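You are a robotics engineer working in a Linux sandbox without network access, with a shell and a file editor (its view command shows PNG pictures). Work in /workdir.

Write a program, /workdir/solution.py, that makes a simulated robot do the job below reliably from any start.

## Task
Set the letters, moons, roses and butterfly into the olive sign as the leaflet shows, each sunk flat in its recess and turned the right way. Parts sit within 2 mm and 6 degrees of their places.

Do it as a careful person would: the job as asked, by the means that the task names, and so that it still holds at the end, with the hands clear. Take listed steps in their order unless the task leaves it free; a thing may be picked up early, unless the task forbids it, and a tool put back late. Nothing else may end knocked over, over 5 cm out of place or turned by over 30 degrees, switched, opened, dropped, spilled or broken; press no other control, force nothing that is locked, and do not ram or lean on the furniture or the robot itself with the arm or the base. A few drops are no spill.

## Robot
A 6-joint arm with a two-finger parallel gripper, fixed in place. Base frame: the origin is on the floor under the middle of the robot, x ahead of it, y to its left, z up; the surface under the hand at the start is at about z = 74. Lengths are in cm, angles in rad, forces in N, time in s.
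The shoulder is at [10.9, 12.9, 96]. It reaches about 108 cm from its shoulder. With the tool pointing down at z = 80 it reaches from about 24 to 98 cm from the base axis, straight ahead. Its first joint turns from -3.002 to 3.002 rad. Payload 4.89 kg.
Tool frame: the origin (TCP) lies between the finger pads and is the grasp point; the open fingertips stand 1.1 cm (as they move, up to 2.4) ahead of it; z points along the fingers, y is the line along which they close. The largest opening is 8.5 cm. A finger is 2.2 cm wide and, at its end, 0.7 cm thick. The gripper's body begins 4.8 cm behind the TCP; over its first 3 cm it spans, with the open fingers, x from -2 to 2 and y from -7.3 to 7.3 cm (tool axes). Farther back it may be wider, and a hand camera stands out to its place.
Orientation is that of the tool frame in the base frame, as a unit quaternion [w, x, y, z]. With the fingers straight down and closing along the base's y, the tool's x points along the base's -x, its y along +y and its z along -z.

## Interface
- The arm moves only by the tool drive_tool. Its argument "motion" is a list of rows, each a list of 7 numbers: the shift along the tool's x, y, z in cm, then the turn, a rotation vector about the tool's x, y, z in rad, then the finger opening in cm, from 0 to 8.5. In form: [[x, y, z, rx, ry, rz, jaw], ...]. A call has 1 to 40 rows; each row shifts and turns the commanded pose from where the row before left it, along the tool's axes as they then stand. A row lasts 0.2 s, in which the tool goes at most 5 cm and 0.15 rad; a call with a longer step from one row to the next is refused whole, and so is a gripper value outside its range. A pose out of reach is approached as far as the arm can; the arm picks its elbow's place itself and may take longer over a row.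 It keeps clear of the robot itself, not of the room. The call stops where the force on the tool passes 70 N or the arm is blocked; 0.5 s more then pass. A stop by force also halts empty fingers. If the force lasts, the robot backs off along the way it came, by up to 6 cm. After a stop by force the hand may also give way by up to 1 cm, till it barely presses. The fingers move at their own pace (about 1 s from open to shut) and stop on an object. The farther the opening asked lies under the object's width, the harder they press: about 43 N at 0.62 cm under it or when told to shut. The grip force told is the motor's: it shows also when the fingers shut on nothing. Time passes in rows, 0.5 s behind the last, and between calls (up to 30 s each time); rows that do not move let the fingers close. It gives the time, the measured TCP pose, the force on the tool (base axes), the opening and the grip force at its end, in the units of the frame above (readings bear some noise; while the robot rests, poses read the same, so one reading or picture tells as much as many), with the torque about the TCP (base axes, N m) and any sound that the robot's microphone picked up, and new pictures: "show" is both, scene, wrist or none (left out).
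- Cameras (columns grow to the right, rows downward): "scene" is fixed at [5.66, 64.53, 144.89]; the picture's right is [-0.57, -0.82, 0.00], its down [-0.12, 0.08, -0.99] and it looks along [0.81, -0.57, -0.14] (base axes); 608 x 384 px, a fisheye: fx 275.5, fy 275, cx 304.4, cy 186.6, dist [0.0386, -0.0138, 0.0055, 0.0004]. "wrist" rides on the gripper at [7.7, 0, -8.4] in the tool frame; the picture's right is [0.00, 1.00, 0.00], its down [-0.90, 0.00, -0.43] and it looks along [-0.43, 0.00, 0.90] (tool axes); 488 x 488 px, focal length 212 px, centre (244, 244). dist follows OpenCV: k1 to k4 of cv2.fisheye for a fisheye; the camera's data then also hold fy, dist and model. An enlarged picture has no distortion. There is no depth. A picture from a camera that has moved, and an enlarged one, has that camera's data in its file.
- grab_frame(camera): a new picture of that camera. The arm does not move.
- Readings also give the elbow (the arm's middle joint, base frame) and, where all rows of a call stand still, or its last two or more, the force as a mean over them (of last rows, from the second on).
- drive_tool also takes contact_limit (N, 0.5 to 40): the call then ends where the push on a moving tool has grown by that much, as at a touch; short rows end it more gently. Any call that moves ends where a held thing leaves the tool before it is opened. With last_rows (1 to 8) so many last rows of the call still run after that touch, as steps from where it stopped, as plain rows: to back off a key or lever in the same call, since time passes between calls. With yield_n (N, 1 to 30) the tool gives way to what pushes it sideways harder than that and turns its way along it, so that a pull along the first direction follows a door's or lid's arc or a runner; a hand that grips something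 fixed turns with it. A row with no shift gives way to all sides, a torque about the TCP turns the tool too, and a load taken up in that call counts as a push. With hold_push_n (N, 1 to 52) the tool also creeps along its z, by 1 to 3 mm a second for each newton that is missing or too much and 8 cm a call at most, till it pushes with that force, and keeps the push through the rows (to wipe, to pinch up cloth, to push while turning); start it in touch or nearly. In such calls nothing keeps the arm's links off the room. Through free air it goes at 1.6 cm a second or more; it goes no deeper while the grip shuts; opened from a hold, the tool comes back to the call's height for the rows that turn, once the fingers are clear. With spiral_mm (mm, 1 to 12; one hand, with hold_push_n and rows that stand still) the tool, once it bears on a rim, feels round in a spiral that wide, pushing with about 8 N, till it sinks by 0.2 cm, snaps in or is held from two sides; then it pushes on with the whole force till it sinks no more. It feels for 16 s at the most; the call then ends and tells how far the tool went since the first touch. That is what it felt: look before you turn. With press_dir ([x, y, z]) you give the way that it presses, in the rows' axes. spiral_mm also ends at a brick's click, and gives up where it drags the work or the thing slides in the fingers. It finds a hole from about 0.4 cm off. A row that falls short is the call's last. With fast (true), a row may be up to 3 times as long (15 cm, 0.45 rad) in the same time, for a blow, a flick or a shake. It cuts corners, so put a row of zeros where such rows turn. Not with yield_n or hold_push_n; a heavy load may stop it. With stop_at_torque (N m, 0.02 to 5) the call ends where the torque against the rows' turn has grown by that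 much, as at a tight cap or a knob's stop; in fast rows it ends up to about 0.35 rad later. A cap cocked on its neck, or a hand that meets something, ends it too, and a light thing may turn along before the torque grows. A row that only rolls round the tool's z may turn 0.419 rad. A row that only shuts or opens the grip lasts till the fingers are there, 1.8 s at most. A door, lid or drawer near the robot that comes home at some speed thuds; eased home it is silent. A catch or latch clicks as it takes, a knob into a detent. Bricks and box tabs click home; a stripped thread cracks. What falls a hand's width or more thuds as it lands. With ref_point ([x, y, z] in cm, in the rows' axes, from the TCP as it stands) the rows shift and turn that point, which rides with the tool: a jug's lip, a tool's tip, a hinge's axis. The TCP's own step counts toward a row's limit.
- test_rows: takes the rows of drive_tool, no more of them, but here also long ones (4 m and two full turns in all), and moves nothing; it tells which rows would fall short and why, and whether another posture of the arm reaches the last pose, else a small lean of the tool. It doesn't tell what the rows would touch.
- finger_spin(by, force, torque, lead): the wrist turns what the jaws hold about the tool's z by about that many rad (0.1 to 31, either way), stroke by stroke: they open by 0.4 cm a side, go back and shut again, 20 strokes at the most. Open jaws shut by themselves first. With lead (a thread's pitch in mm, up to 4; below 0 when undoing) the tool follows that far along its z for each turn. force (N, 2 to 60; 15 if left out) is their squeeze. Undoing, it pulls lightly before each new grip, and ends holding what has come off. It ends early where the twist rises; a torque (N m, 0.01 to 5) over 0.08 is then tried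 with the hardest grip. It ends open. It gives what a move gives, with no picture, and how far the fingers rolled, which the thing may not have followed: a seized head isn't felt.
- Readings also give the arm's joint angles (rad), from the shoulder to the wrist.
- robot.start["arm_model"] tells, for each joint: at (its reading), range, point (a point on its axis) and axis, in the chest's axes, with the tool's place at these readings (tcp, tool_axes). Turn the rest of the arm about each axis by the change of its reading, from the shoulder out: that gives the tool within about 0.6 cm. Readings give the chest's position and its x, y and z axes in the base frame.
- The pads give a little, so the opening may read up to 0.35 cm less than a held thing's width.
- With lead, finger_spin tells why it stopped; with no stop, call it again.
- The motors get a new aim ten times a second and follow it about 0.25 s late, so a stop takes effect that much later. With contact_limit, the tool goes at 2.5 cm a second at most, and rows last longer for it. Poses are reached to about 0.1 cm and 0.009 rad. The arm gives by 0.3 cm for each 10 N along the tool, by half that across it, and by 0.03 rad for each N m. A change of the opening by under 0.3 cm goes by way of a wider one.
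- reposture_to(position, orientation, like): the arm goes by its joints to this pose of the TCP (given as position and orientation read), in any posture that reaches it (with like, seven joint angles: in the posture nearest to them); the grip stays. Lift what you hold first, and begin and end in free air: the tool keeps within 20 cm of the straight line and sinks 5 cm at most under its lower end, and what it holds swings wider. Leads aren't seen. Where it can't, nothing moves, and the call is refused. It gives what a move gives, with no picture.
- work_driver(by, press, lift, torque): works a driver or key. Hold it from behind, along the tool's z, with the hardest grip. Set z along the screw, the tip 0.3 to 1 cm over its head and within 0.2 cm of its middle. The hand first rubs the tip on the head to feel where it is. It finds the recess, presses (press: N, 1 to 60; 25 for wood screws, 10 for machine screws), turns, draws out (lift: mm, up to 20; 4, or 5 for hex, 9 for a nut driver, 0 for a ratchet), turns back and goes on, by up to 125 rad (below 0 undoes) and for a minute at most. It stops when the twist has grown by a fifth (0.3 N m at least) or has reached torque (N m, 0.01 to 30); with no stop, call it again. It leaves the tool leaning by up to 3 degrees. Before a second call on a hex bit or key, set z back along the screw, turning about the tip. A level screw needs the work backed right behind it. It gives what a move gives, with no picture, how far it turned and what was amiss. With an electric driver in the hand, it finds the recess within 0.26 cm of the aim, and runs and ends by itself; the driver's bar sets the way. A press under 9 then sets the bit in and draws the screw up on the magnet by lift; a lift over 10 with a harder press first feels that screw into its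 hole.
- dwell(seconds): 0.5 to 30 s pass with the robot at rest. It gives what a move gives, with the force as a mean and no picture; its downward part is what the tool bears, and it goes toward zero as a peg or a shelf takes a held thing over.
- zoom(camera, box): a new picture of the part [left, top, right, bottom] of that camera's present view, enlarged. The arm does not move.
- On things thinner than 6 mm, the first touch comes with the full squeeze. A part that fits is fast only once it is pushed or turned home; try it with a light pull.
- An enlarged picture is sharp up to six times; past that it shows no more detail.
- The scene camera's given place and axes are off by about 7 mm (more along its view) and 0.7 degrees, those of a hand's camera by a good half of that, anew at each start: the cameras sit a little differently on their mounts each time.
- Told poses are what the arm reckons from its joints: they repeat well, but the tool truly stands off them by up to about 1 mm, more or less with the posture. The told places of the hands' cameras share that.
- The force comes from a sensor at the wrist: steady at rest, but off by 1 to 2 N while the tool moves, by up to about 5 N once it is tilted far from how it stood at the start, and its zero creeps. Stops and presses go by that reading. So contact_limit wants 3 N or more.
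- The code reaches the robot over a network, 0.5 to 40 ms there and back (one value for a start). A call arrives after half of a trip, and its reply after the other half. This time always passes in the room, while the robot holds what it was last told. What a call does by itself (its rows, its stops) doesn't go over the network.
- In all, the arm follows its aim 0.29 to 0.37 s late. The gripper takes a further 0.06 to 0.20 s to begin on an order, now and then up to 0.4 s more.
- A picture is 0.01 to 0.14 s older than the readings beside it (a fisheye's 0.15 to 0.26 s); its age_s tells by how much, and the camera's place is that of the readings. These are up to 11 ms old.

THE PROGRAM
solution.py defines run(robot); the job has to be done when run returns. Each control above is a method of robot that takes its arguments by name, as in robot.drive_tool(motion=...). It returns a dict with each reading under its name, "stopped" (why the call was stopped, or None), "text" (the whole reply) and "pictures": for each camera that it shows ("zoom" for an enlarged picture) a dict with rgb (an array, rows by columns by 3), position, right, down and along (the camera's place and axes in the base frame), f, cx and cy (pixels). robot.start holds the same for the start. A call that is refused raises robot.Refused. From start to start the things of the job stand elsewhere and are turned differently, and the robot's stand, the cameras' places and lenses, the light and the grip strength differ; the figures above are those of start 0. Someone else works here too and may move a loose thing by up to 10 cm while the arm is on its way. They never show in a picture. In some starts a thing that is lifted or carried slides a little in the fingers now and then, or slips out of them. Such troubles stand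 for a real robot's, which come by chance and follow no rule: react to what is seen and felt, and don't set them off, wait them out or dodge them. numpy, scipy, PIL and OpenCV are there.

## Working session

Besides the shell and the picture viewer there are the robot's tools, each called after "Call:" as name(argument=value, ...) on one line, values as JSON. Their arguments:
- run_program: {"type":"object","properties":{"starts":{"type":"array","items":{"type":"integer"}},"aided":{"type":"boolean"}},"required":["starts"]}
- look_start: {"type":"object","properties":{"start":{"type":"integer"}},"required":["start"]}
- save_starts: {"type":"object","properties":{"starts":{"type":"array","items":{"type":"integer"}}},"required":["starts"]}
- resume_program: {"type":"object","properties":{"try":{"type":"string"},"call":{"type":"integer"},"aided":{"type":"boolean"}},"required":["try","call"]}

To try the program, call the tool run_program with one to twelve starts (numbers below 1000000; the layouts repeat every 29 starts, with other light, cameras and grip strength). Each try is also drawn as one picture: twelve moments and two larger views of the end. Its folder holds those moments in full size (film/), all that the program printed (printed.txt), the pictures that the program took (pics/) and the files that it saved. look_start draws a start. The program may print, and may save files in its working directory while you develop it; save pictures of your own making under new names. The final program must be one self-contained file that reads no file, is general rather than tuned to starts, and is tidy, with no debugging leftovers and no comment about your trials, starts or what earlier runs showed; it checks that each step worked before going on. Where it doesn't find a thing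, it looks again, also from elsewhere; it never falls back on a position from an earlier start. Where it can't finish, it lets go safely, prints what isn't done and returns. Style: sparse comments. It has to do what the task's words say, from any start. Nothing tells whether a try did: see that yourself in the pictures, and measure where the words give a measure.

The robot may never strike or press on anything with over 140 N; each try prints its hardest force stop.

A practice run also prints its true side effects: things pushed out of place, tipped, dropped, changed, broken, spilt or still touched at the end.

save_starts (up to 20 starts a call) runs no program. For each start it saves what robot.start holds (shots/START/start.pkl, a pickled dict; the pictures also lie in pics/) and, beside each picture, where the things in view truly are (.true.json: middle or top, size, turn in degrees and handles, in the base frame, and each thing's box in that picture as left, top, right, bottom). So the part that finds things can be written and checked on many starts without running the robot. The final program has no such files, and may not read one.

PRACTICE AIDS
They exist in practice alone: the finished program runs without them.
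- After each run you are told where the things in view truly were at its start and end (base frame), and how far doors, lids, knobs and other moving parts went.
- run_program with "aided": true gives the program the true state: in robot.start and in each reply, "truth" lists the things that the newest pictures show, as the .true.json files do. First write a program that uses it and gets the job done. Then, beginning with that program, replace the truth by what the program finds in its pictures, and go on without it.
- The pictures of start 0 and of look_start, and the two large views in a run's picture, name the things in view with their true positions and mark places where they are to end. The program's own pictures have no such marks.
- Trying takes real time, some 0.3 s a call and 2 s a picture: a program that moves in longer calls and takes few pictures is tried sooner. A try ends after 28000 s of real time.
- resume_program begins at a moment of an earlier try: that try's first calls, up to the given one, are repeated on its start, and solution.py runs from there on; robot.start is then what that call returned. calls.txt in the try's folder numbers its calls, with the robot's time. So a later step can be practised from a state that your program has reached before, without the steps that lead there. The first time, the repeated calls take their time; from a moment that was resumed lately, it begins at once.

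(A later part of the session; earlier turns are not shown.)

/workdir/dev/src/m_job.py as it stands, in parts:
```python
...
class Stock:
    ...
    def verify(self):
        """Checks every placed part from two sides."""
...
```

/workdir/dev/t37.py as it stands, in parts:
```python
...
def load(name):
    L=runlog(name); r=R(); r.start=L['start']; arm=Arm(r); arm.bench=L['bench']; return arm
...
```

```bash
cd /workdir; sed -n 1200,1772p solution.py
```

```text
    view.pose = inv(view.tool) @ view.pose
    spin = 0.2 if shape.round and shape.pattern.any() else 0.01

    def fitted(T, spread):
        for reach in (0.3, 0.2, 0.1, 0.1):
            back = np.r_[expected[:3, 3] - T[:3, 3], rotvec(expected[:3, :3] @ T[:3, :3].T)]
            T = align([view], shape, T, reach, spread, back, ())
        return (*agreement([view], shape, T, ()), T)

    _, fit, T = fitted(expected, (0.2, 0.1, trusted, 0.003, 0.01, 0.01))
    starts = [(0, 0, 0)] if fit > 0.8 else grid((-0.45, 0, 0.45), (0, 0.45), (-0.25, 0, 0.25))
    slid = max((fitted(nudged(expected, np.array([x, 0, z, 0, pitch, 0])), (0.6, 0.1, 0.4, 0.003, 0.3, spin))
                for x, z, pitch in starts), key=lambda r: r[0])
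    return (slid[2], slid[1]) if slid[1] > fit + 0.06 else (T, fit)


# ---------------------------------------------------------------- looking

MIDDLE = np.array([0, 2.5, 0])
TIME_LIMIT = 4000


class Trouble(Exception):
    """A step did not work; the part is looked for and tried anew."""


class Eye:
    """The hand's camera: where to hold it, and what it then shows."""

    def __init__(self, robot, arm):
        self.robot, self.arm = robot, arm
        self.correction, self.white = np.eye(4), 0.0
        self.wide = View(robot.start["pictures"]["wrist"], arm.bench, self.correction)
        self.told_mount = inv(arm.told()) @ self.wide.told

    @property
    def mount(self):
        return self.told_mount @ self.correction

    def whole(self):
        return View(self.robot.grab_frame(camera="wrist")["pictures"]["wrist"], self.arm.bench, self.correction)

    def zoom(self, target, radius):
        """An enlarged picture of the ground within radius of target."""
        if self.arm.reading["t"] > TIME_LIMIT:
            raise TimeoutError("the job takes too long")
        pixels = self.wide.project(target + at_height(circle(radius, 12), 0), self.arm.tool @ self.mount)
        low, high = np.clip([pixels.min(0), pixels.max(0)], 0, self.wide.size)
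        side = int(np.clip((high - low).max(), self.wide.size.min() / 6 + 1, self.wide.size.min()))
        left, top = np.clip((low + high - side) / 2, 0, self.wide.size - side).astype(int).tolist()
        reply = self.robot.zoom(camera="wrist", box=[left, top, left + side, top + side])
        view = View(reply["pictures"]["zoom"], self.arm.bench, self.correction, self.white)
        view.tool = view.pose @ inv(self.mount)
        gap = self.arm.reading["finger_gap"]
        finger = grid((-1.2, 1.2), gap / 2 + np.array([-0.08, 1]), fingertip(gap) + np.array([0.1, -4]))
        links = grid((-1.7, 1.7), gap / 2 + np.array([0.3, 4]), fingertip(gap) - np.array([3.5, 7]))
        for side in (1, -1):
            for points in (finger, links):
                view.hide(apply(view.tool, points * (1, side, 1)))
        return view

    def viewpoints(self, target, direction, away, radius, others):
        """Tool poses that show target, clear of the fingers, from about that direction; best first."""
        free = max(30 * DEG - np.arctan(radius / away), 0)
        offsets = [a for a in np.arange(-21, 22, 7) * DEG if abs(a) <= free]
        yaw, lean, across, down = grid(np.arange(0, 360, 22.5 if free > 7 * DEG else 90) * DEG,
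                                       np.arange(-12, 61, 12) * DEG, offsets, offsets).T
        R = rot_z(yaw) @ rot(np.outer(lean, (0, -1, 0))) @ DOWN
        rays = unit(np.c_[np.tan(across), np.tan(down - 20 * DEG), np.ones(len(R))]) @ self.mount[:3, :3].T
        sides = -(R @ rays[..., None])[..., 0]
        T = pose(target + away * sides - R @ self.mount[:3, 3], R)
        spare, unwound, _ = self.arm.posture(T)
        cost = (3 * np.arccos(np.clip(sides @ direction, -1, 1)) + 0.5 * (np.abs(lean) + np.abs(across))
                + 0.3 * np.abs(unwound - self.arm.posture(self.arm.tool)[1]))
        order = np.flatnonzero(spare > 1.5)
        sight = target + sides[order, None] * np.arange(1.5, away, 1.5)[:, None]
        order = order[np.argsort(cost[order] + 2 * (nearest(FURNITURE, sight).min(1) < 1.2))]
        for first in range(0, len(order), 40):
            some = T[order[first:first + 40]]
            yield from some[np.min(self.arm.room(some, 8.5, others), 0) > 2]

    def look(self, target, direction=UP, away=19.0, radius=3.6, others=()):
        for T, _ in zip(self.viewpoints(target, direction, away, radius, others), range(6)):
            stops = self.arm.route(T, 8.5, others)
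            if stops and not self.arm.move(*stops, gap=8.5):
                return self.zoom(target, radius)
        return None

    def glance(self, bearing, target):
        """Swings the hand about its wrist, high over the table, and looks for the sign around target."""
        arm = self.arm
        wrist = at_height(arm.base[:2] + circle(48, 1, bearing)[0], 34 + arm.hand)
        way = target - wrist
        yaw = bearing + np.clip(wrap(np.arctan2(way[1], way[0]) - bearing), -130 * DEG, 130 * DEG)
        lean = min(np.arctan2(np.hypot(*way[:2]), wrist[2]) - 5 * DEG, 40 * DEG)
        arm.move(backed(pose(wrist, rot_z(yaw) @ rot((0, -lean, 0)) @ DOWN), -arm.hand), gap=8.5)
        score, sign = spot_sign(self.whole())
        return score, sign

    def sightings(self):
        """Poses at which the sign seems to lie, in the first picture and then all round."""
        base = self.arm.base
        bearing = np.arctan2(*(self.arm.tool[:3, 3] - base)[1::-1])
        for turn in (None, 35, -35, 0, 70, -70, 110, -110):
            if turn is None:
                score, sign = spot_sign(self.wide)
            else:
                score, sign = self.glance(bearing, at_height(base[:2] + circle(66, 1, bearing + turn * DEG)[0], 0))
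            if 0.15 < score < 0.45:
                score, sign = self.glance(bearing, sign[:3, 3])
            if score > 0.28:
                yield sign

    def find_sign(self):
        """Finds the sign and makes it the bench frame."""
        arm, level = self.arm, self.arm.bench
        for sign in self.sightings():
            arm.bench = level @ sign
            if self.measure_sign():
                return True
            arm.move(pose((0, -8, 30), arm.tool[:3, :3]))
            arm.bench = level
        return False

    def measure_sign(self):
        """Calibrates the camera on close views of the sign and feels for its height."""
        arm, views = self.arm, []
        for x, y, yaw in ((0, 1, 0), (-7, 5, 90), (7, 5, 90), (0, 1, 180))[::1 if arm.tool[0, 3] < 0 else -1]:
            goal = pose((x, y, 14), rot_z(yaw * DEG) @ DOWN)
            arm.move(*(arm.route(goal, 8.5) or [goal]), gap=8.5)
            views.append(self.zoom(MIDDLE, 13))
        bench, correction, matched = calibrate(views, arm.bench, self.correction)
        if matched < 0.75:
            return False
        arm.bench, self.correction, self.white = bench, correction, mat_colour(views)
        band = pose((0, -2.5, fingertip(0)), rot_z(180 * DEG) @ DOWN)
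        arm.move(shifted(band, 4 * UP), gap=0, rest=0)
        arm.move(shifted(band, 0.8 * UP), step=1.5)
        if arm.move(shifted(band, -0.8 * UP), step=0.1, rest=0, contact_limit=4):
            height = arm.told()[2, 3] - fingertip(0)
            arm.bench, self.correction, _ = calibrate(views, arm.bench, self.correction, height)
        arm.move(shifted(band, 6 * UP), step=3, rest=0)
        return True
# ---------------------------------------------------------------- keeping track of the parts

class Stock:
    """Where the parts are: loose, or placed in the sign."""

    def __init__(self, arm, eye):
        self.arm, self.eye = arm, eye
        self.sign = np.eye(4)
        self.loose, self.placed = [], {}
        self.doubts, self.ghosts, self.failed = [], [], []
        self.ground = np.array([(x, y, ground_level(np.array([x, y, 0.0])) + 1)
                                for x, y in grid(range(-62, 63, 2), range(-38, 39, 2))])
        outside = np.maximum(distance(prism(rectangle(-40, 36, -26, 32), -9, 9), self.ground), 0)
        self.likely = np.exp(-outside / 5) * (nearest(FURNITURE, self.ground) > 0.8)
        self.unseen = self.likely.copy()

    def part_in(self, index):
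        return Part(PLACES[index][0], self.sign @ self.placed[index], 9, plain=False)

    @property
    def seated(self):
        return [self.part_in(index).solid for index in self.placed]

    def obstacles(self, but=None):
        return [part.solid for part in self.loose if part is not but] + self.seated

    def wanted(self):
        return Counter(kind for index, (kind, _) in enumerate(PLACES) if index not in self.placed)

    def at_hand(self):
        return Counter(part.kind for part in self.loose)

    def failures(self, part):
        return sum(np.linalg.norm(T[:3, 3] - part.at) < 3.5 for T in self.failed)

    def forget(self, part):
        self.loose = [p for p in self.loose if p is not part]

    def enter(self, part):
        self.loose = [p for p in self.loose if np.linalg.norm(p.at - part.at) > 2] + [part]

    def doubt(self, point, look=True):
        close = np.linalg.norm((self.ground - point)[:, :2], axis=1) < 13
        self.unseen[close & (self.likely > 0)] = 3
        if look:
            self.doubts.append(self.ground[np.linalg.norm(self.ground - point, axis=1).argmin()])

    def track(self, views, blockers=()):
        lying = [p.solid for p in self.loose if distance(GROUND[2], p.at) < 3]
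        self.sign = track_sign(views, self.sign, self.placed, [*lying, *blockers])

    def adopt(self, part):
        """Counts the part as placed if it sits in a recess of its own."""
        for index, (kind, place) in enumerate(PLACES):
            if index not in self.placed and sits(index, part, self.sign):
                self.placed[index] = most_alike(kind, inv(self.sign) @ part.pose, place)
                self.forget(part)
                return True
        return False

    def unplace(self, index):
        part = self.part_in(index)
        del self.placed[index]
        self.enter(part)
        return part

    def scan(self, target, extent, direction=UP):
        view = self.eye.look(target, direction, 15 + 1.3 * extent, 5 + extent, self.obstacles())
        if view is None:
            return
        if any(view.shows(self.part_in(index)) for index in self.placed):
            self.track([view])
        for index, part in [(index, self.part_in(index)) for index in self.placed]:
            if view.shows(part) and agreement([view], part.shape, part.pose)[1] < 0.45:
                self.unplace(index)
        for part in parts_in(view, self.seated):
            if part.kind != part.family or all(np.linalg.norm(part.at - at) > 1.5 for at in self.ghosts):
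                self.loose = merged(self.loose, part)
        rings = view.project(self.ground[:, None] + at_height(circle(2.2, 6), 0))
        shown = view.inside(rings).all(1) & (view.scale(self.ground) > 7) & (unit(view.eye - self.ground)[:, 2] > 0.6)
        self.unseen[shown] *= ~in_sight(view, self.ground[shown], FURNITURE)

    def search(self, least, direction=UP, cells=13):
        """Looks at the likeliest stretch of the table not yet seen; False if none is worth it."""
        unseen = self.unseen.reshape(63, 39)
        gain = cv2.boxFilter(unseen, -1, (cells, cells), normalize=False, borderType=cv2.BORDER_CONSTANT)
        gain += 0.01 * cv2.GaussianBlur(unseen, (0, 0), 3)
        if gain.max() < least:
            return False
        target, before = self.ground[gain.argmax()], self.unseen.sum()
        away = np.abs(self.ground - target).max(1)
        box = away < cells
        self.scan(target, away[box & (self.unseen >= 0.02 * self.unseen[box].max())].max(), direction)
        if before - self.unseen.sum() < 0.25 * gain.max():
            self.unseen[box] *= 0.3
        return True

    def review(self):
        """Looks again where there was trouble, and closely at whatever lies on the sign."""
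        while self.doubts:
            self.scan(self.doubts.pop(), 8)
        for part in [p for p in self.loose if not p.views and distance(GROUND[2][:-2], p.at) < 0]:
            if part in self.loose:
                self.study(part)

    def study(self, part):
        """Looks at a part from near by, and from a second side unless it plainly lies flat."""
        self.forget(part)
        others = self.obstacles() + [part.solid]
        views = [self.eye.look(part.at, radius=4.5, others=others)]
        seeds = [(family, seed) for _, family, seed in colour_spots(views[0], self.seated)
                 if np.linalg.norm((seed - part.at)[:2]) < 2.6] if views[0] else []
        found = max(filter(None, (examine(views, seed, family, self.seated) for family, seed in seeds)),
                    key=lambda p: p.score, default=None)
        for turn in range(3):
            if found is None or (found.sided and (turn or is_plain(found))):
                break
            side = unit((found.pose[:3, 2] + 0.1 * unit(self.arm.base - found.at)) * (1, 1, 0))
            if not found.sided:
                front, back = nearest(FURNITURE, found.at + np.outer((3, -3), side))
                side *= (-1) ** (turn + (back > front))
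            view = self.eye.look(found.at, unit(side + 1.1 * UP), radius=4.5, others=others)
            if view:
                views.append(view)
                found = examine(views, found.at, found.family, self.seated) or found
        if found is None:
            if part.kind != part.family and all(np.linalg.norm(part.at - at) > 1.5 for at in self.ghosts):
                self.doubt(part.at, look=False)
            self.ghosts.append(part.at)
            return
        found.views = views
        self.enter(found)
        if distance(GROUND[2][:-2], found.at) < 0:
            self.track(views)
            self.adopt(found)

    def confirm(self, part, view):
        """The part as a picture from just above the grasp shows it."""
        seen = examine([view], part.at, part.family, self.seated)
        earlier = [] if is_plain(part) else part.views
        T = align_resting(earlier + [view], part.shape, part.pose, (0.3, 0.2, 0.1, 0.1)[bool(earlier):])
        kind, T, sided = (part.kind, T, part.sided) if earlier else read_face([view], part.family, T)
        T = align_resting(earlier + [view], SHAPES[kind], T, (0.1, 0.1))
        score, fit = agreement([view], SHAPES[kind], T)
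        if fit > 0.5 and (seen is None or fit > seen.fit - (0.25 if earlier else 0.08)):
            seen = Part(kind, T, score, fit, sided, not earlier)
            seen.views = part.views
        self.forget(part)
        if seen is None:
            self.doubt(part.at)
            raise Trouble("the part is gone")
        if seen.kind == part.kind:
            seen.pose = most_alike(seen.kind, seen.pose, part.pose)
        self.enter(seen)
        if seen.kind != part.kind or not is_known(seen):
            raise Trouble("the part lies otherwise than thought")
        return seen

    def find(self, index):
        """A loose part for that recess, or one that may be it and has to be turned over."""
        kind = PLACES[index][0]
        family, slants, way = SHAPES[kind].family, [(0, -0.4, 1), (0.4, 0.2, 1)], (UP, 13)
        for _ in range(150):
            if index in self.placed:
                break
            kin = sorted((p for p in self.loose if p.family == family), key=lambda p: self.failures(p) - 0.1 * p.score)
            matches = [p for p in kin if p.kind == kind]
            unread = [p for p in kin if p.kind == family and not p.views]
            hidden = [p for p in kin if p.kind == family and p.views and p.fit > 0.6 and self.failures(p) < 3]
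            spare = [p for p in kin if not p.views and (self.at_hand() - self.wanted())[p.kind]]
            if matches and is_known(matches[0]):
                return matches[0]
            if matches or (unread and unread[0].score > 4):
                self.study((matches or unread)[0])
            elif self.search(3, *way):
                continue
            elif spare or unread:
                self.study((spare or unread)[0])
            elif hidden:
                return hidden[0]
            elif not self.search(0.2, *way):
                if not slants:
                    break
                way, self.unseen, self.ghosts = (unit(np.array(slants.pop(0))), 9), self.likely.copy(), []
        return None

    def inspect(self, index, views):
        """Counts the part in a recess as placed if the pictures bear that out, else looks into it."""
        kind, place = PLACES[index]
        shape, fits = SHAPES[kind], []
        self.placed.pop(index, None)
        for give, handicap in ((0.001, 0), (0.1, 0.08))[:len(views)]:
            T = self.sign @ place
            for reach in (0.3, 0.2, 0.1, 0.1):
                T = align(views, shape, T, reach, (0.3, 0.3, 3 * give, give, give, 0.2))
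            fits.append((agreement(views, shape, T)[1] - handicap, T))
        fit, T = max(fits, key=lambda entry: entry[0])
        read, facing, _ = read_face(views, shape.family, T)
        same = read == kind and np.trace(inv(T) @ most_alike(kind, facing, T)) > 3.5
        if not (fit > 0.55 and same and self.adopt(Part(kind, T))):
            self.study(Part(kind, T, plain=False))

    def verify(self):
        """Checks every placed part from two sides."""
        sides = []
        for y in (-0.4, 0.4):
            if self.eye.look(MIDDLE, unit(np.array([0, y, 1])), 26, 13, self.obstacles()):
                sides.append([self.eye.zoom(MIDDLE + at, 8.5) for at in grid((-5.5, 5.5), (-4, 4), [0])])
        self.track(sum(sides, []))
        for index in sorted(self.placed):
            part = self.part_in(index)
            views = [view for side in sides for view in [v for v in side if v.shows(part)][:1]]
            if views:
                self.inspect(index, views)
            else:
                self.study(self.unplace(index))


# ---------------------------------------------------------------- the job

class Job:
    def __init__(self, robot):
        self.robot, self.arm = robot, Arm(robot)
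        self.eye = Eye(robot, self.arm)
        self.stock = Stock(self.arm, self.eye)
        self.held, self.width = None, 0.0

    def is_holding(self):
        return self.held is not None and self.arm.reading["finger_gap"] > self.width - 0.5

    def follow(self, path, **options):
        stopped = self.arm.follow(path, **options)
        if self.held and not self.is_holding():
            raise Trouble("the part slipped out")
        if stopped and not {"contact_limit", "spiral_mm"} & set(options):
            raise Trouble("stopped on the way")
        return stopped

    def move(self, goal, step, **options):
        return self.follow(self.arm.path([goal], step), **options)

    def travel(self, goal, gap=None, but=None, in_hand=None):
        load = None if in_hand is None else apply(in_hand, self.held.shape.skin[::3])
        opening = self.arm.reading["finger_gap"] if gap is None else gap
        stops = self.arm.route(goal, opening, self.stock.obstacles(but), load)
        if stops is None:
            raise Trouble("no clear way")
        self.follow(self.arm.path(stops), gap=gap)

    def let_go(self, gap):
        """Opens the fingers and draws them back."""
        arm = self.arm
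        arm.grip(gap)
        self.held = None
        arm.move(backed(arm.goal, HOVER), step=1.5)

    def pick(self, part, index, grasp):
        """Grips the part and lifts it; returns the grasp used and the part's pose in the hand."""
        arm, stock = self.arm, self.stock
        stock.failed.append(part.pose @ grasp.in_part)
        for _ in range(3):
            self.travel(backed(part.pose @ grasp.in_part, HOVER), grasp.opening, part)
            before, part = part, stock.confirm(part, self.eye.zoom(part.at, 4.5))
            tool, others = part.pose @ grasp.in_part, stock.obstacles(part)
            same = np.linalg.norm(rotvec((inv(before.pose) @ part.pose)[:3, :3])) < 8 * DEG
            if same and leeway(arm, tool[None], grasp.width, grasp.opening, others)[0] > -0.05:
                break
            grasp = plan_grasp(arm, part, index, others, stock.failed[:-1])
            if grasp is None:
                raise Trouble("no room for the fingers")
        else:
            raise Trouble("the part keeps changing")
        stock.forget(part)
        if self.move(tool, 0.5, contact_limit=6) and np.linalg.norm((arm.tool - tool)[:3, 3]) > 0.2:
            raise Trouble("the fingers met something")
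        gap = arm.grip(grasp.width - 0.75)
        if not grasp.width - 0.4 < gap < max(grasp.width + 0.2, grasp.opening - 0.8 - grasp.direct):
            stock.ghosts.append(part.at)
            raise Trouble(f"the fingers shut to {gap:.1f} cm")
        self.held, self.width = part, grasp.width
        in_hand = pose((inv(arm.tool) @ part.pose)[:3, 3] * (1, 0, 1), grasp.in_part[:3, :3].T)
        rise = shifted(tool, 2.5 * UP)
        if min(arm.room(rise, grasp.width, stock.obstacles())[1:]) < 0.2 or arm.posture(rise)[0] < 0.3:
            rise = backed(tool, 3.5)
        self.move(rise, 1.0, rest=0)
        stock.failed.pop()
        return grasp, in_hand

    def lay_down(self, goal, in_hand, opening):
        part, tool = self.held, goal @ inv(in_hand)
        self.travel(shifted(tool, 2.5 * UP), in_hand=in_hand)
        self.move(shifted(tool, -0.5 * UP), 0.3, rest=0, contact_limit=4)
        self.let_go(opening)
        self.stock.study(Part(part.kind, goal, plain=False))

    def drag(self, part, tool, way):
        arm, stock = self.arm, self.stock
        self.travel(backed(tool, HOVER), 0, part)
        stock.forget(part)
        self.move(shifted(tool, 0.8 * UP), 0.5, rest=0, contact_limit=4)
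        if self.move(shifted(tool, -0.5 * UP), 0.15, rest=0, contact_limit=4):
            self.move(shifted(arm.goal, -0.15 * UP), 0.2, rest=0)
            self.move(shifted(arm.goal, way), 0.4)
        self.move(backed(arm.goal, HOVER), 1.5, rest=0)
        stock.doubt(part.at + 0.7 * way)

    def insert(self, index, in_hand):
        arm, stock, part, width = self.arm, self.stock, self.held, self.width
        goal, trusted = goal_for(index, inv(in_hand)), 0.04
        self.travel(shifted(stock.sign @ goal @ inv(in_hand), 2.9 * UP), in_hand=in_hand)
        for _ in range(4):
            view = self.eye.zoom(goal[:3, 3] + UP, 5)
            in_hand, fit = pose_in_hand(view, part.shape, in_hand, trusted)
            carried = Part(part.kind, view.tool @ in_hand)
            if fit < 0.45:
                raise Trouble("the part sits badly in the fingers")
            view.hide(apply(carried.pose, 1.05 * part.shape.skin))
            stock.track([view])
            tool = stock.sign @ goal @ inv(in_hand)
            # Where the part has slid deeper into the fingers, they reach the sign first.
            short = max(0, -apply(tool, finger_points(width))[:, 2].min())
            room = leeway(arm, shifted(tool, 0.3 * UP)[None], width, width + RELEASE, stock.seated)[0]
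            if short > 0.15 or room < -0.2:
                raise Trouble("the part sits badly in the fingers")
            height = self.seat(shifted(tool, short * UP))
            if height < 0.13:
                self.let_go(width + RELEASE)
                return self.check(index)
            if height > 0.9:
                raise Trouble("something lies in the way")
            if height > 0.3:
                in_hand, trusted = shifted(in_hand, (height + FLOOR) * -UP @ tool[:3, :3]), 0.02
            self.move(shifted(stock.sign @ goal @ inv(in_hand), 2.9 * UP), 1.0)
        raise Trouble("the part does not go in")

    def seat(self, tool):
        """Lowers the held part into its recess; returns how far above the floor it stays."""
        arm = self.arm
        if self.move(shifted(tool, 0.75 * UP), 0.5, rest=3, contact_limit=6):
            return (arm.tool - tool)[2, 3]
        aim = shifted(tool, np.clip(tool - arm.tool, -0.1, 0.1)[:3, 3] * (0.7, 0.7, 0))
        self.move(shifted(aim, -0.6 * UP), 0.12, rest=0, contact_limit=6)
        if 0.05 < (arm.tool - tool)[2, 3] < 0.6:
            self.move(arm.goal, 1.0, hold_push_n=14, spiral_mm=5, press_dir=(-UP @ tool[:3, :3]).tolist())
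        return (arm.tool - tool)[2, 3]

    def check(self, index):
        """A moon's turn is judged from straight above, where its raised face looks true."""
        kind, place = PLACES[index]
        above = kind in ("crescent", "half") and self.eye.look(place[:3, 3], UP, 17, 5.5, self.stock.obstacles())
        view = above or self.eye.zoom(place[:3, 3], 5.5)
        self.stock.track([view], [Part(kind, self.stock.sign @ place).solid])
        self.stock.inspect(index, [view])

    def recover(self):
        """After trouble: puts down what is held, gets the fingers clear and doubts what lies below."""
        arm, stock = self.arm, self.stock
        if self.is_holding():
            stock.doubt(arm.tool[:3, 3])
            tool = pose(free_spots(arm, self.held, stock.obstacles())[0] + 3.2 * UP, arm.tool[:3, :3])
            try:
                self.move(backed(arm.tool, 2), 1.0, rest=0)
                self.travel(shifted(tool, 3 * UP))
                self.move(shifted(tool, -1.5 * UP), 0.3, rest=0, contact_limit=4)
            except Trouble:
                pass
        tips = apply(arm.tool, 2.4 * UP[None])[0]
        if self.held or tips[2] < ground_level(tips) + 2.5:
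            stock.doubt(tips)
            self.let_go(max(arm.gap, arm.reading["finger_gap"] + 0.8))

    def advance(self, part, index):
        """Takes the part to its recess, or first moves it or what is in its way."""
        stock = self.stock
        in_way = [p for p in stock.loose if p is not part and distance(RECESSES[index], p.at) < 2.8]
        around = sorted(stock.loose, key=lambda p: np.linalg.norm(p.at - part.at))
        for other in in_way + [p for p in around if np.linalg.norm(p.at - part.at) < 7]:
            if not is_known(other):
                return stock.study(other)
            recess = index if other is part else None
            grasp = plan_grasp(self.arm, other, recess, stock.obstacles(other), stock.failed)
            if grasp:
                grasp, in_hand = self.pick(other, recess, grasp)
                if grasp.direct:
                    return self.insert(index, in_hand)
                return self.lay_down(grasp.goal, in_hand, grasp.opening)
        hemming = [i for i in stock.placed if distance(RECESSES[i], part.at) < 3]
        if hemming and len(part.views) > 1:
            stock.unplace(hemming[0]).views = part.views
        elif not hemming and (plan := plan_drag(self.arm, part, stock.obstacles(part))):
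            self.drag(part, *plan)
        else:
            stock.failed.append(part.pose)
            stock.study(part)

    def fill(self, index):
        for _ in range(10):
            try:
                self.stock.review()
                part = self.stock.find(index)
                if part is None:
                    return
                self.advance(part, index)
            except (Trouble, self.robot.Refused):
                self.recover()

    def run(self):
        stock = self.stock
        if not self.eye.find_sign():
            raise Trouble("the sign was not found")
        while stock.wanted() - stock.at_hand() and stock.search(12):
            pass
        for _ in range(3):
            for index in range(len(PLACES)):
                self.fill(index)
            stock.verify()
            if not stock.wanted():
                break


def run(robot):
    job = Job(robot)
    try:
        job.run()
    except Exception as error:
        print(f"Stopped: {error}")
        with contextlib.suppress(robot.Refused):
            job.recover()
    left = ", ".join(job.stock.wanted().elements())
    print(f"Not set in: {left}" if left else "All parts are set in.")
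```

```bash
cd /workdir; cat > dev/endpics.py <<'E'
"""montage of the last zoom pictures (top half of sign, both sides) of a final-build run"""
import sys, glob, json, cv2, numpy as np
run = sys.argv[1]
which = [int(a) for a in sys.argv[2].split(',')]
out = sys.argv[3]
sel = sys.argv[4:] 
ims=[]
for d in sorted(glob.glob(f'/workdir/runs/{run}_start*')):
    if sel and d.split('start')[-1] not in sel: continue
    pics = sorted(glob.glob(d+'/pics/*_zoom.png'))
    for k in which:
        im = cv2.imread(pics[k]); im = cv2.resize(im,(400,400),interpolation=cv2.INTER_AREA)
        cv2.putText(im,d.split('start')[-1]+' '+pics[k].split('/')[-1][:3],(4,16),0,0.55,(0,255,255),2)
        ims.append(im)
while len(ims)%4: ims.append(ims[0]*0)
cv2.imwrite(out,np.vstack([np.hstack(ims[i:i+4]) for i in range(0,len(ims),4)]))
E
for d in runs/022_*; do echo $d; tail -16 $d/calls.txt | awk '{printf "%s ", substr($4,1,1)}'; echo; done; cat runs/022_start786353/pics/397_zoom.json | head -c 600; python -c "
import cv2;print(cv2.imread('/workdir/runs/022_start786353/pics/397_zoom.png').shape)"
```

```text
runs/022_start108907
z z d z z z z z d z d z d z d z 
runs/022_start164975
z z d z z z z z d z d z d z d z 
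runs/022_start200004
z z z z d z d z d z d z d z d z 
runs/022_start238273
d z z z z z d z z z z z d z d z 
runs/022_start298616
z z z z d z d z d z d z d z d z 
runs/022_start316363
d z z z z z d z z z z z d z d z 
runs/022_start327102
z z d z z z z z d z d z d z d z 
runs/022_start58606
z z z z d z d z d z d z d z d z 
runs/022_start591809
z z d z z z z z d z d z d z d z 
runs/022_start757352
z z d z z z z z d z d z d z d z 
runs/022_start765636
z z d z z z z z d z d z d z d z 
runs/022_start786353
d d d z d z z z z z d z z z z z 
{"position": [36.39, 73.51, 102.16], "right": [1.0, -0.0011, 0.0029], "down": [-0.0026, -0.794, 0.608], "along": [0.0016, -0.608, -0.794], "f": 530.4, "cx": 107.6, "cy": 595.6, "age_s": 0.053}(488, 488, 3)
```

```bash
cd /workdir; cat > dev/endpics.py <<'E'
"""montage of the last verify() pictures of final-build runs"""
import sys, glob, json, cv2, numpy as np
run, out, sel = sys.argv[1], sys.argv[2], sys.argv[3:]
ims=[]
for d in sorted(glob.glob(f'/workdir/runs/{run}_start*')):
    if sel and d.split('start')[-1] not in sel: continue
    pics = sorted(glob.glob(d+'/pics/*_zoom.png'))
    num = [int(p.split('/')[-1].split('_')[0]) for p in pics]
    k = max(i for i in range(len(num)-4) if num[i+4]-num[i]==4 and (i+5==len(num) or num[i+5]-num[i]>5))
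    print(d, num[k:], 'extra looks after verify:', len(num)-k-5)
    im = cv2.imread(pics[k]); im = cv2.resize(im,(520,520),interpolation=cv2.INTER_CUBIC)
    cv2.putText(im,d.split('start')[-1],(4,16),0,0.55,(0,255,255),2)
    ims.append(im)
while len(ims)%3: ims.append(ims[0]*0)
for j in range(0,len(ims),6):
    some=ims[j:j+6]
    cv2.imwrite(out+f'{j//6}.png',np.vstack([np.hstack(some[i:i+3]) for i in range(0,len(some),3)]))
E
python dev/endpics.py 022 /tmp/e22_
```

```text
/workdir/runs/022_start108907 [448, 449, 450, 451, 452, 454, 456, 458, 460] extra looks after verify: 4
/workdir/runs/022_start164975 [357, 358, 359, 360, 361, 363, 366, 368, 370] extra looks after verify: 4
/workdir/runs/022_start200004 [414, 415, 416, 417, 418, 420, 422, 424, 427, 429, 431] extra looks after verify: 6
/workdir/runs/022_start238273 [427, 428, 429, 430, 431, 433, 435] extra looks after verify: 2
/workdir/runs/022_start298616 [425, 426, 427, 428, 429, 431, 433, 435, 437, 439, 441] extra looks after verify: 6
/workdir/runs/022_start316363 [441, 442, 443, 444, 445, 447, 449] extra looks after verify: 2
/workdir/runs/022_start327102 [412, 413, 414, 415, 416, 418, 420, 422, 424] extra looks after verify: 4
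/workdir/runs/022_start58606 [383, 384, 385, 386, 387, 389, 391, 393, 395, 397, 399] extra looks after verify: 6
/workdir/runs/022_start591809 [377, 378, 379, 380, 381, 383, 385, 387, 389] extra looks after verify: 4
/workdir/runs/022_start757352 [470, 471, 472, 473, 474, 476, 478, 480, 482] extra looks after verify: 4
/workdir/runs/022_start765636 [373, 374, 375, 376, 377, 379, 381, 383, 385] extra looks after verify: 4
/workdir/runs/022_start786353 [393, 394, 395, 396, 397] extra looks after verify: 0
```

View /tmp/e22_0.png

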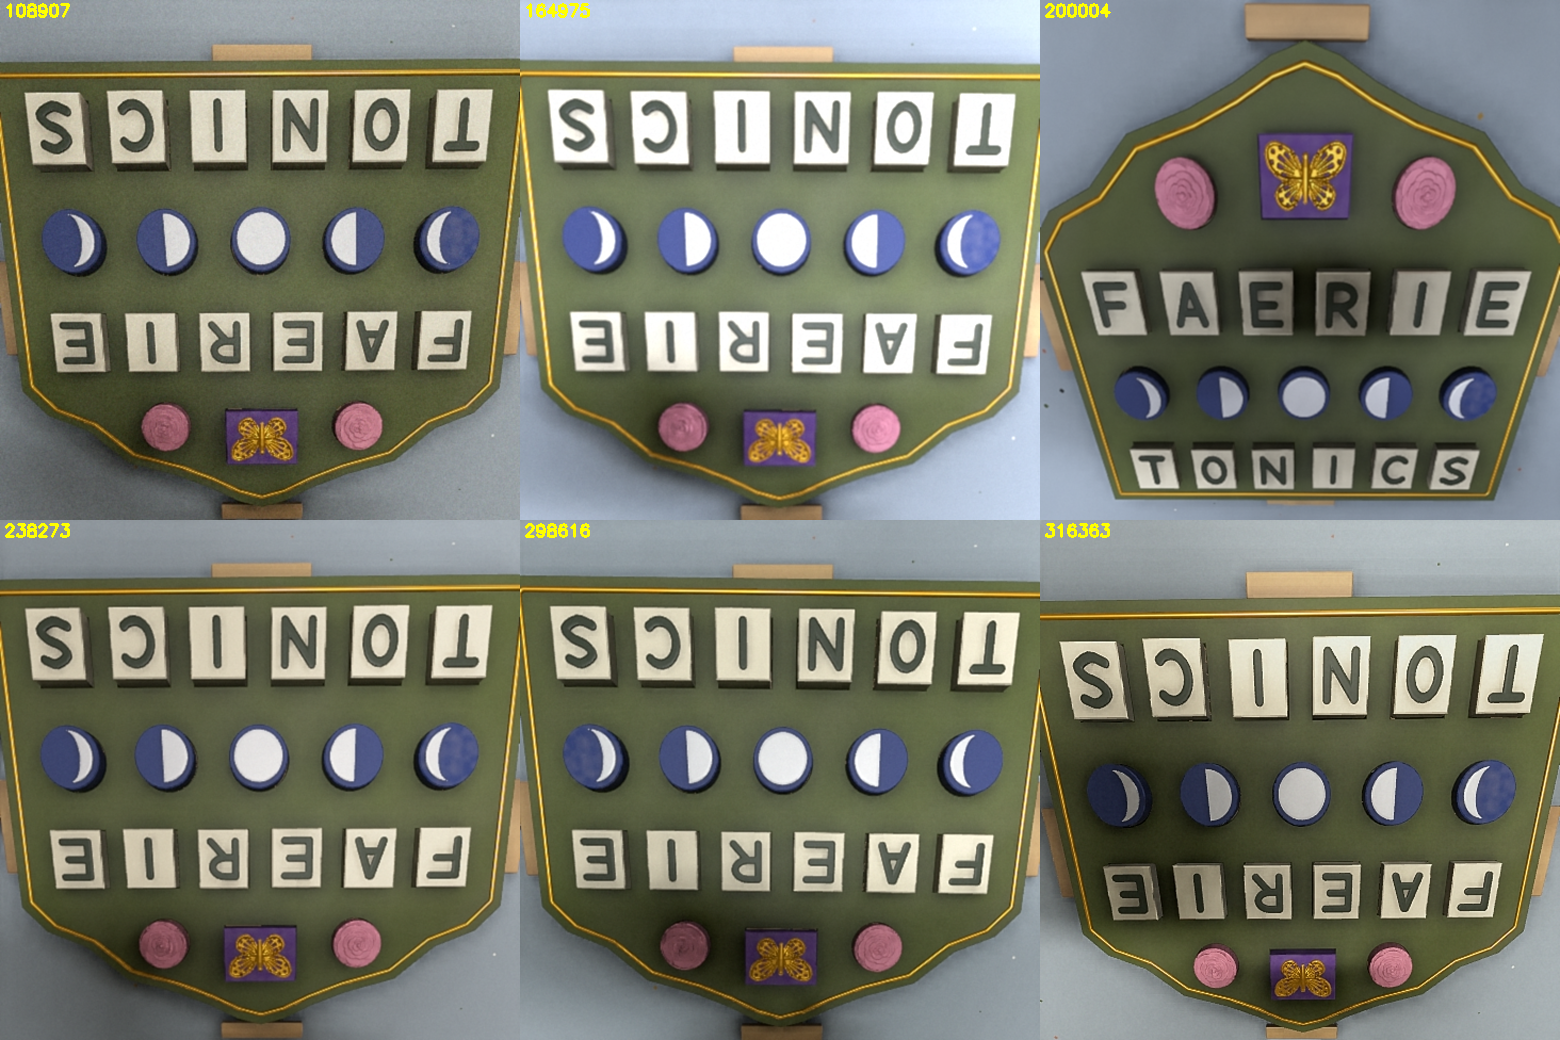

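View /tmp/e22_1.png

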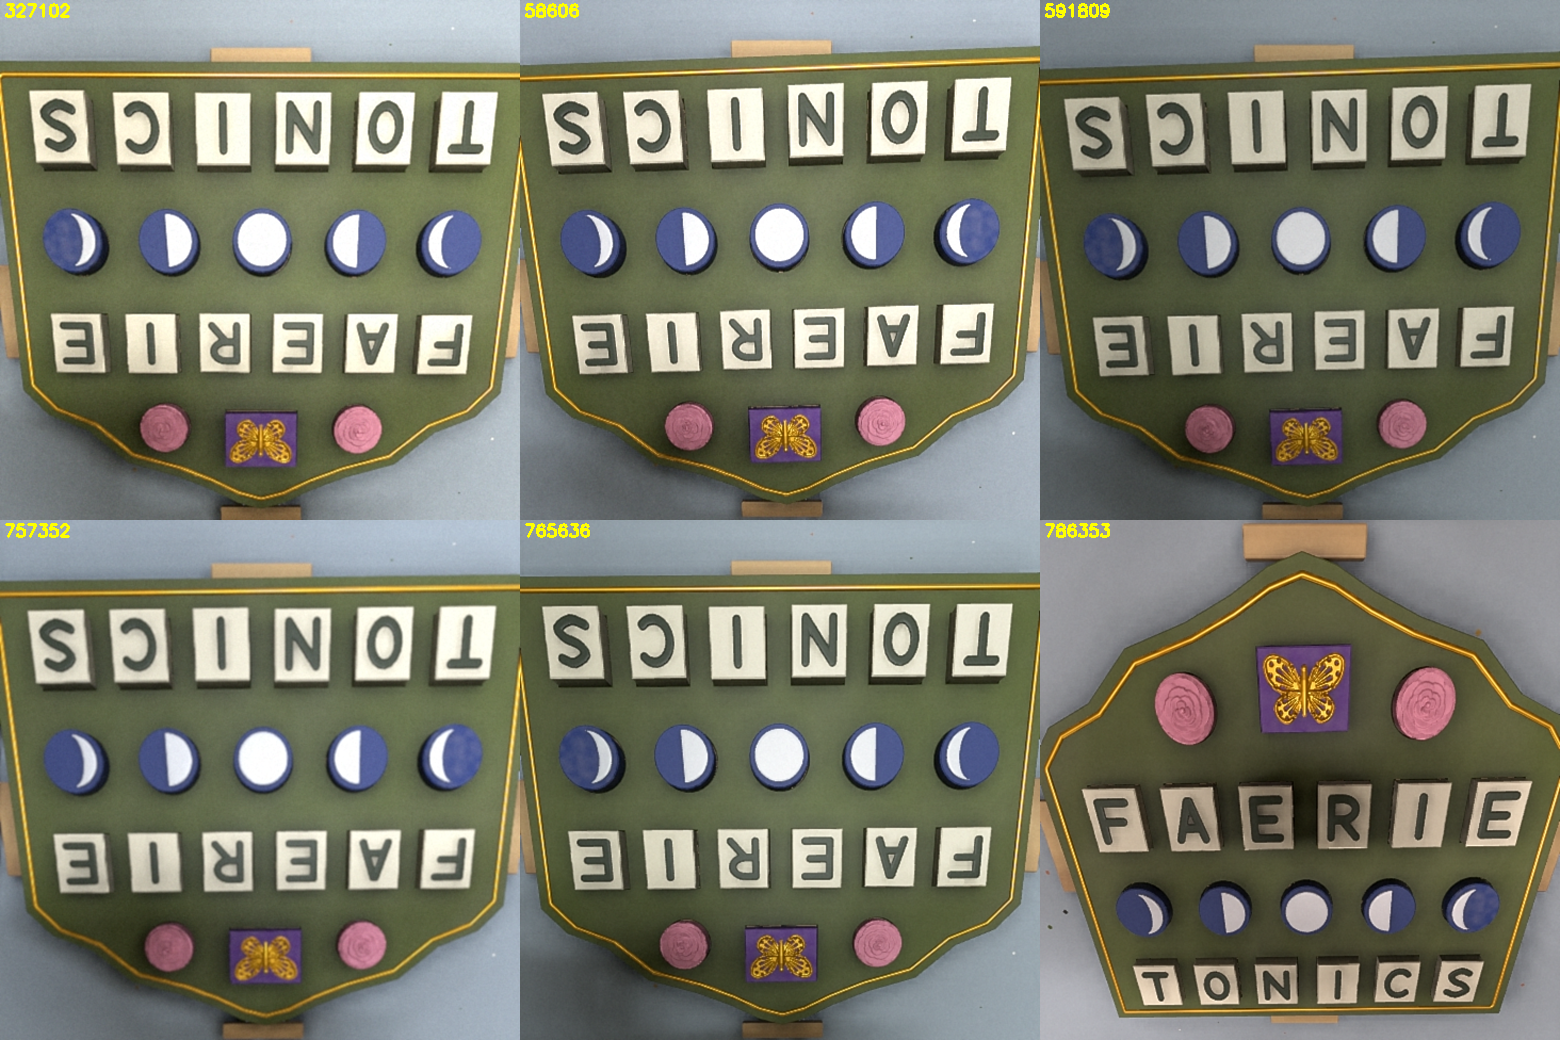

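```bash
cd /workdir; ls runs | sed 's/_start.*//' | uniq -c | tr '\n' ' '; ls shots/0 shots/0/pics; python - <<'E'
import json
d=json.load(open('/workdir/shots/0/pics/000_wrist.true.json'))
print(type(d), d.keys() if isinstance(d,dict) else len(d))
s=json.dumps(d); print(s[:3500])
E
ls runs/00[1-7]_start0/pics | grep png | tr '\n' ' '
```

```text
      1 002       1 004       1 005       1 006       1 007       1 008       2 009       8 010       1 011       4 012       3 013       2 014       4 015      12 016       1 017      12 018       9 019      12 020       4 021      12 022 shots/0:
pics
start.pkl

shots/0/pics:
000_scene.json
000_scene.png
000_scene.true.json
000_wrist.json
000_wrist.png
000_wrist.true.json
<class 'dict'> dict_keys(['time_s', 'things'])
{"time_s": 0.0, "things": [{"name": "letter f tile", "centre": [50.1, -13.6, 74.6], "size": [2.6, 3.0, 1.3], "yaw": -13.0, "tilt": 0, "foot_top_z": [74.0, 75.3], "box": [184, 146, 203, 165]}, {"name": "letter a tile", "centre": [78.0, -17.5, 75.7], "size": [2.6, 3.0, 1.3], "yaw": 108.0, "tilt": 0, "foot_top_z": [75.1, 76.4], "box": [180, 275, 197, 290]}, {"name": "letter e tile", "centre": [62.9, 40.8, 75.7], "size": [2.6, 3.0, 1.3], "yaw": 176.0, "tilt": 0, "foot_top_z": [75.1, 76.4], "box": [450, 214, 474, 229]}, {"name": "letter r tile", "centre": [51.0, 41.3, 74.6], "size": [2.6, 3.0, 1.3], "yaw": 82.0, "tilt": 0, "foot_top_z": [74.0, 75.3], "box": [473, 150, 488, 169]}, {"name": "letter i tile", "centre": [78.1, 30.3, 75.7], "size": [2.6, 3.0, 1.3], "yaw": -58.0, "tilt": 0, "foot_top_z": [75.1, 76.4], "box": [381, 274, 398, 290]}, {"name": "letter e tile", "centre": [67.3, -3.7, 75.7], "size": [2.6, 3.0, 1.3], "yaw": -161.0, "tilt": 0, "foot_top_z": [75.1, 76.4], "box": [238, 233, 256, 250]}, {"name": "letter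 t tile", "centre": [66.8, -20.3, 75.3], "size": [2.6, 3.0, 1.3], "yaw": -179.0, "tilt": 36, "foot_top_z": [73.9, 76.8], "box": [163, 231, 178, 247]}, {"name": "letter o tile", "centre": [80.0, -11.5, 75.7], "size": [2.6, 3.0, 1.3], "yaw": -31.0, "tilt": 0, "foot_top_z": [75.1, 76.4], "box": [206, 282, 223, 297]}, {"name": "letter n tile", "centre": [99.8, 40.4, 74.6], "size": [2.6, 3.0, 1.3], "yaw": -60.0, "tilt": 0, "foot_top_z": [74.0, 75.3], "box": [400, 336, 407, 347]}, {"name": "letter i tile", "centre": [86.0, 37.5, 75.7], "size": [2.6, 3.0, 1.3], "yaw": 16.0, "tilt": 0, "foot_top_z": [75.1, 76.4], "box": [401, 301, 417, 314]}, {"name": "letter c tile", "centre": [91.3, 48.2, 74.6], "size": [2.6, 3.0, 1.3], "yaw": -3.0, "tilt": 0, "foot_top_z": [74.0, 75.3], "box": [430, 315, 449, 325]}, {"name": "letter s tile", "centre": [56.9, 35.4, 75.7], "size": [2.6, 3.0, 1.3], "yaw": 87.0, "tilt": 0, "foot_top_z": [75.1, 76.4], "box": [436, 184, 460, 201]}, {"name": "crescent moon", "centre": [73.7, 37.6, 75.7], "size": [3.0, 3.0, 1.3], "yaw": -94.0, "tilt": 0, "foot_top_z": [75.1, 76.4], "box": [418, 259, 436, 273]}, {"name": "half moon", "centre": [53.4, 22.6, 75.2], "size": [3.0, 3.0, 1.3], "yaw": 146.0, "tilt": 29, "foot_top_z": [73.7, 76.8], "box": [376, 165, 395, 182]}, {"name": "full moon", "centre": [71.7, -13.1, 75.7], "size": [3.0, 3.0, 1.3], "yaw": 157.0, "tilt": 0, "foot_top_z": [75.1, 76.4], "box": [198, 252, 212, 267]}, {"name": "half moon", "centre": [68.5, 32.2, 75.7], "size": [3.0, 3.0, 1.3], "yaw": 123.0, "tilt": 0, "foot_top_z": [75.1, 76.4], "box": [402, 239, 420, 253]}]}
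000_scene.png 000_wrist.png 001_wrist.png 002_zoom.png 003_wrist.png 005_wrist.png 007_zoom.png 008_zoom.png 009_zoom.png 010_zoom.png 011_zoom.png 000_scene.png 000_wrist.png 002_zoom.png 004_zoom.png 007_zoom.png 009_zoom.png 011_zoom.png 014_zoom.png 016_zoom.png 019_zoom.png 021_zoom.png 024_zoom.png 026_zoom.png 028_zoom.png 031_zoom.png 033_zoom.png 035_zoom.png 038_zoom.png 040_zoom.png 042_zoom.png 045_zoom.png 047_zoom.png 049_zoom.png 052_zoom.png 054_zoom.png 056_zoom.png 058_zoom.png 061_zoom.png 063_zoom.png 065_zoom.png 068_zoom.png 070_zoom.png 078_wrist.png 084_wrist.png 090_wrist.png 096_wrist.png 102_wrist.png 108_wrist.png 114_wrist.png 120_wrist.png 000_scene.png 000_wrist.png 039_zoom.png 042_zoom.png 047_zoom.png 050_zoom.png 053_zoom.png 056_zoom.png 059_zoom.png 062_zoom.png 067_zoom.png 070_zoom.png 073_zoom.png 076_zoom.png 079_zoom.png 082_zoom.png 087_zoom.png 089_zoom.png 092_zoom.png 096_zoom.png 000_scene.png 000_wrist.png 089_zoom.png 093_zoom.png 162_zoom.png 165_zoom.png 167_zoom.png 168_zoom.png 169_zoom.png 171_zoom.png 176_zoom.png 182_zoom.png 186_zoom.png 191_zoom.png 197_zoom.png 202_wrist.png 203_zoom.png 204_zoom.png 205_zoom.png 
```

View /workdir/start0/pics/000_wrist.png

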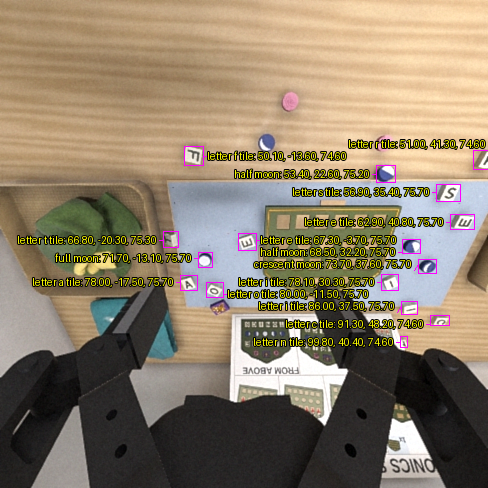

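```bash
cd /workdir; python - <<'E'
import cv2, numpy as np, glob
ps=sorted(glob.glob('runs/002_start0/pics/*_zoom.png'))+sorted(glob.glob('runs/007_start0/pics/*_zoom.png'))
print(ps)
ims=[]
for p in ps:
    im=cv2.resize(cv2.imread(p),(260,260),interpolation=cv2.INTER_AREA); cv2.putText(im,p[5:8]+' '+p[-12:-9],(4,16),0,0.55,(0,0,255),2); ims.append(im)
while len(ims)%6: ims.append(ims[0]*0)
cv2.imwrite('/tmp/lf.png',np.vstack([np.hstack(ims[i:i+6]) for i in range(0,len(ims),6)]))
E
```

```text
['runs/007_start0/pics/089_zoom.png', 'runs/007_start0/pics/093_zoom.png', 'runs/007_start0/pics/162_zoom.png', 'runs/007_start0/pics/165_zoom.png', 'runs/007_start0/pics/167_zoom.png', 'runs/007_start0/pics/168_zoom.png', 'runs/007_start0/pics/169_zoom.png', 'runs/007_start0/pics/171_zoom.png', 'runs/007_start0/pics/176_zoom.png', 'runs/007_start0/pics/182_zoom.png', 'runs/007_start0/pics/186_zoom.png', 'runs/007_start0/pics/191_zoom.png', 'runs/007_start0/pics/197_zoom.png', 'runs/007_start0/pics/203_zoom.png', 'runs/007_start0/pics/204_zoom.png', 'runs/007_start0/pics/205_zoom.png']
```

View /tmp/lf.png

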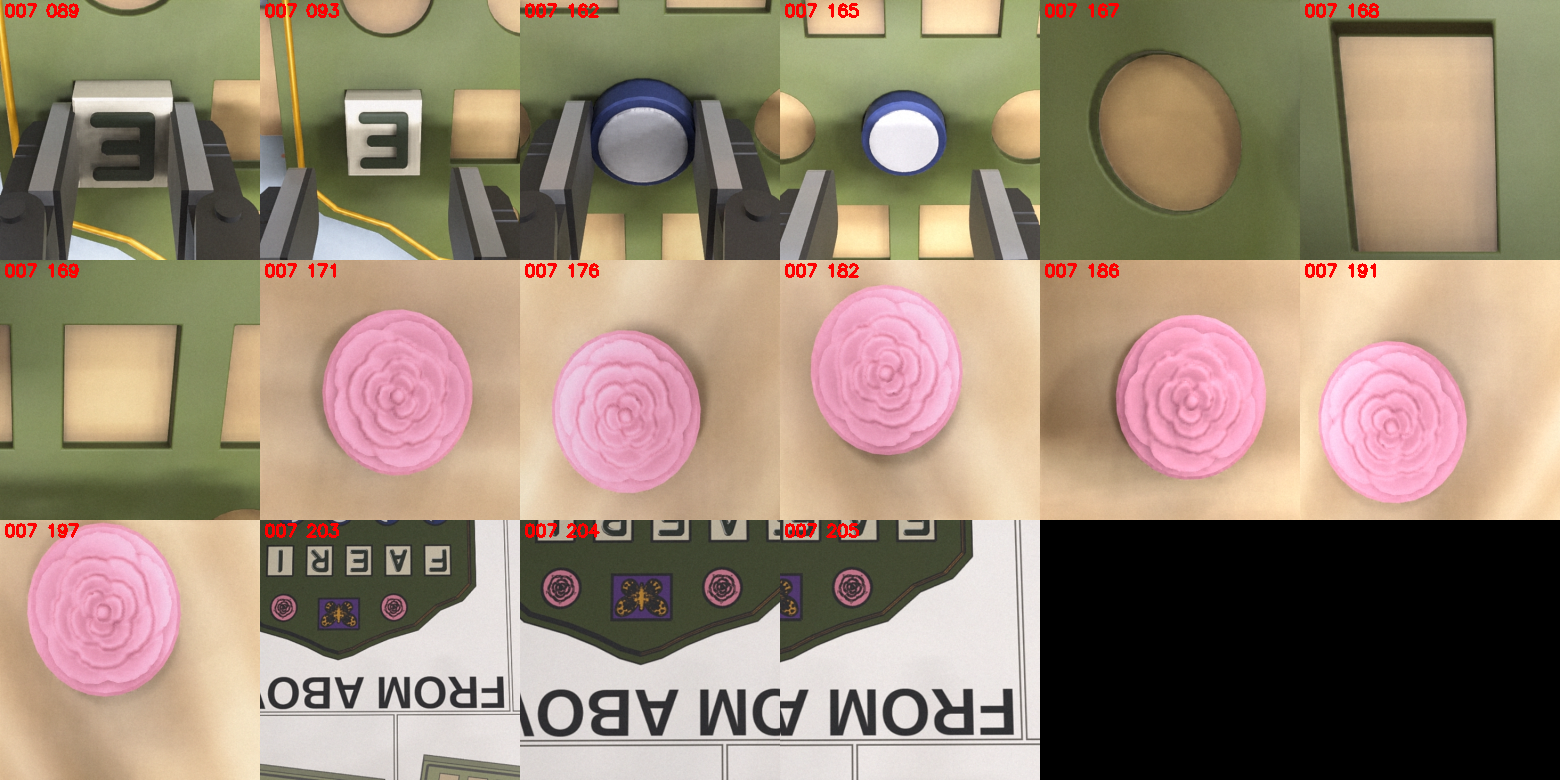

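```bash
cd /workdir; python - <<'E'
import cv2, numpy as np, glob
ps=sorted(glob.glob('runs/004_start0/pics/*_zoom.png'))
print(ps)
ims=[]
for p in ps:
    im=cv2.imread(p)[::-1,::-1].copy(); im=cv2.resize(im,(520,520),interpolation=cv2.INTER_CUBIC); cv2.putText(im,p[5:8]+' '+p[-12:-9],(4,16),0,0.55,(0,0,255),2); ims.append(im)
while len(ims)%3: ims.append(ims[0]*0)
cv2.imwrite('/tmp/lf.png',np.vstack([np.hstack(ims[i:i+3]) for i in range(0,len(ims),3)]))
E
```

```text
['runs/004_start0/pics/002_zoom.png', 'runs/004_start0/pics/007_zoom.png', 'runs/004_start0/pics/008_zoom.png', 'runs/004_start0/pics/009_zoom.png', 'runs/004_start0/pics/010_zoom.png', 'runs/004_start0/pics/011_zoom.png']
```

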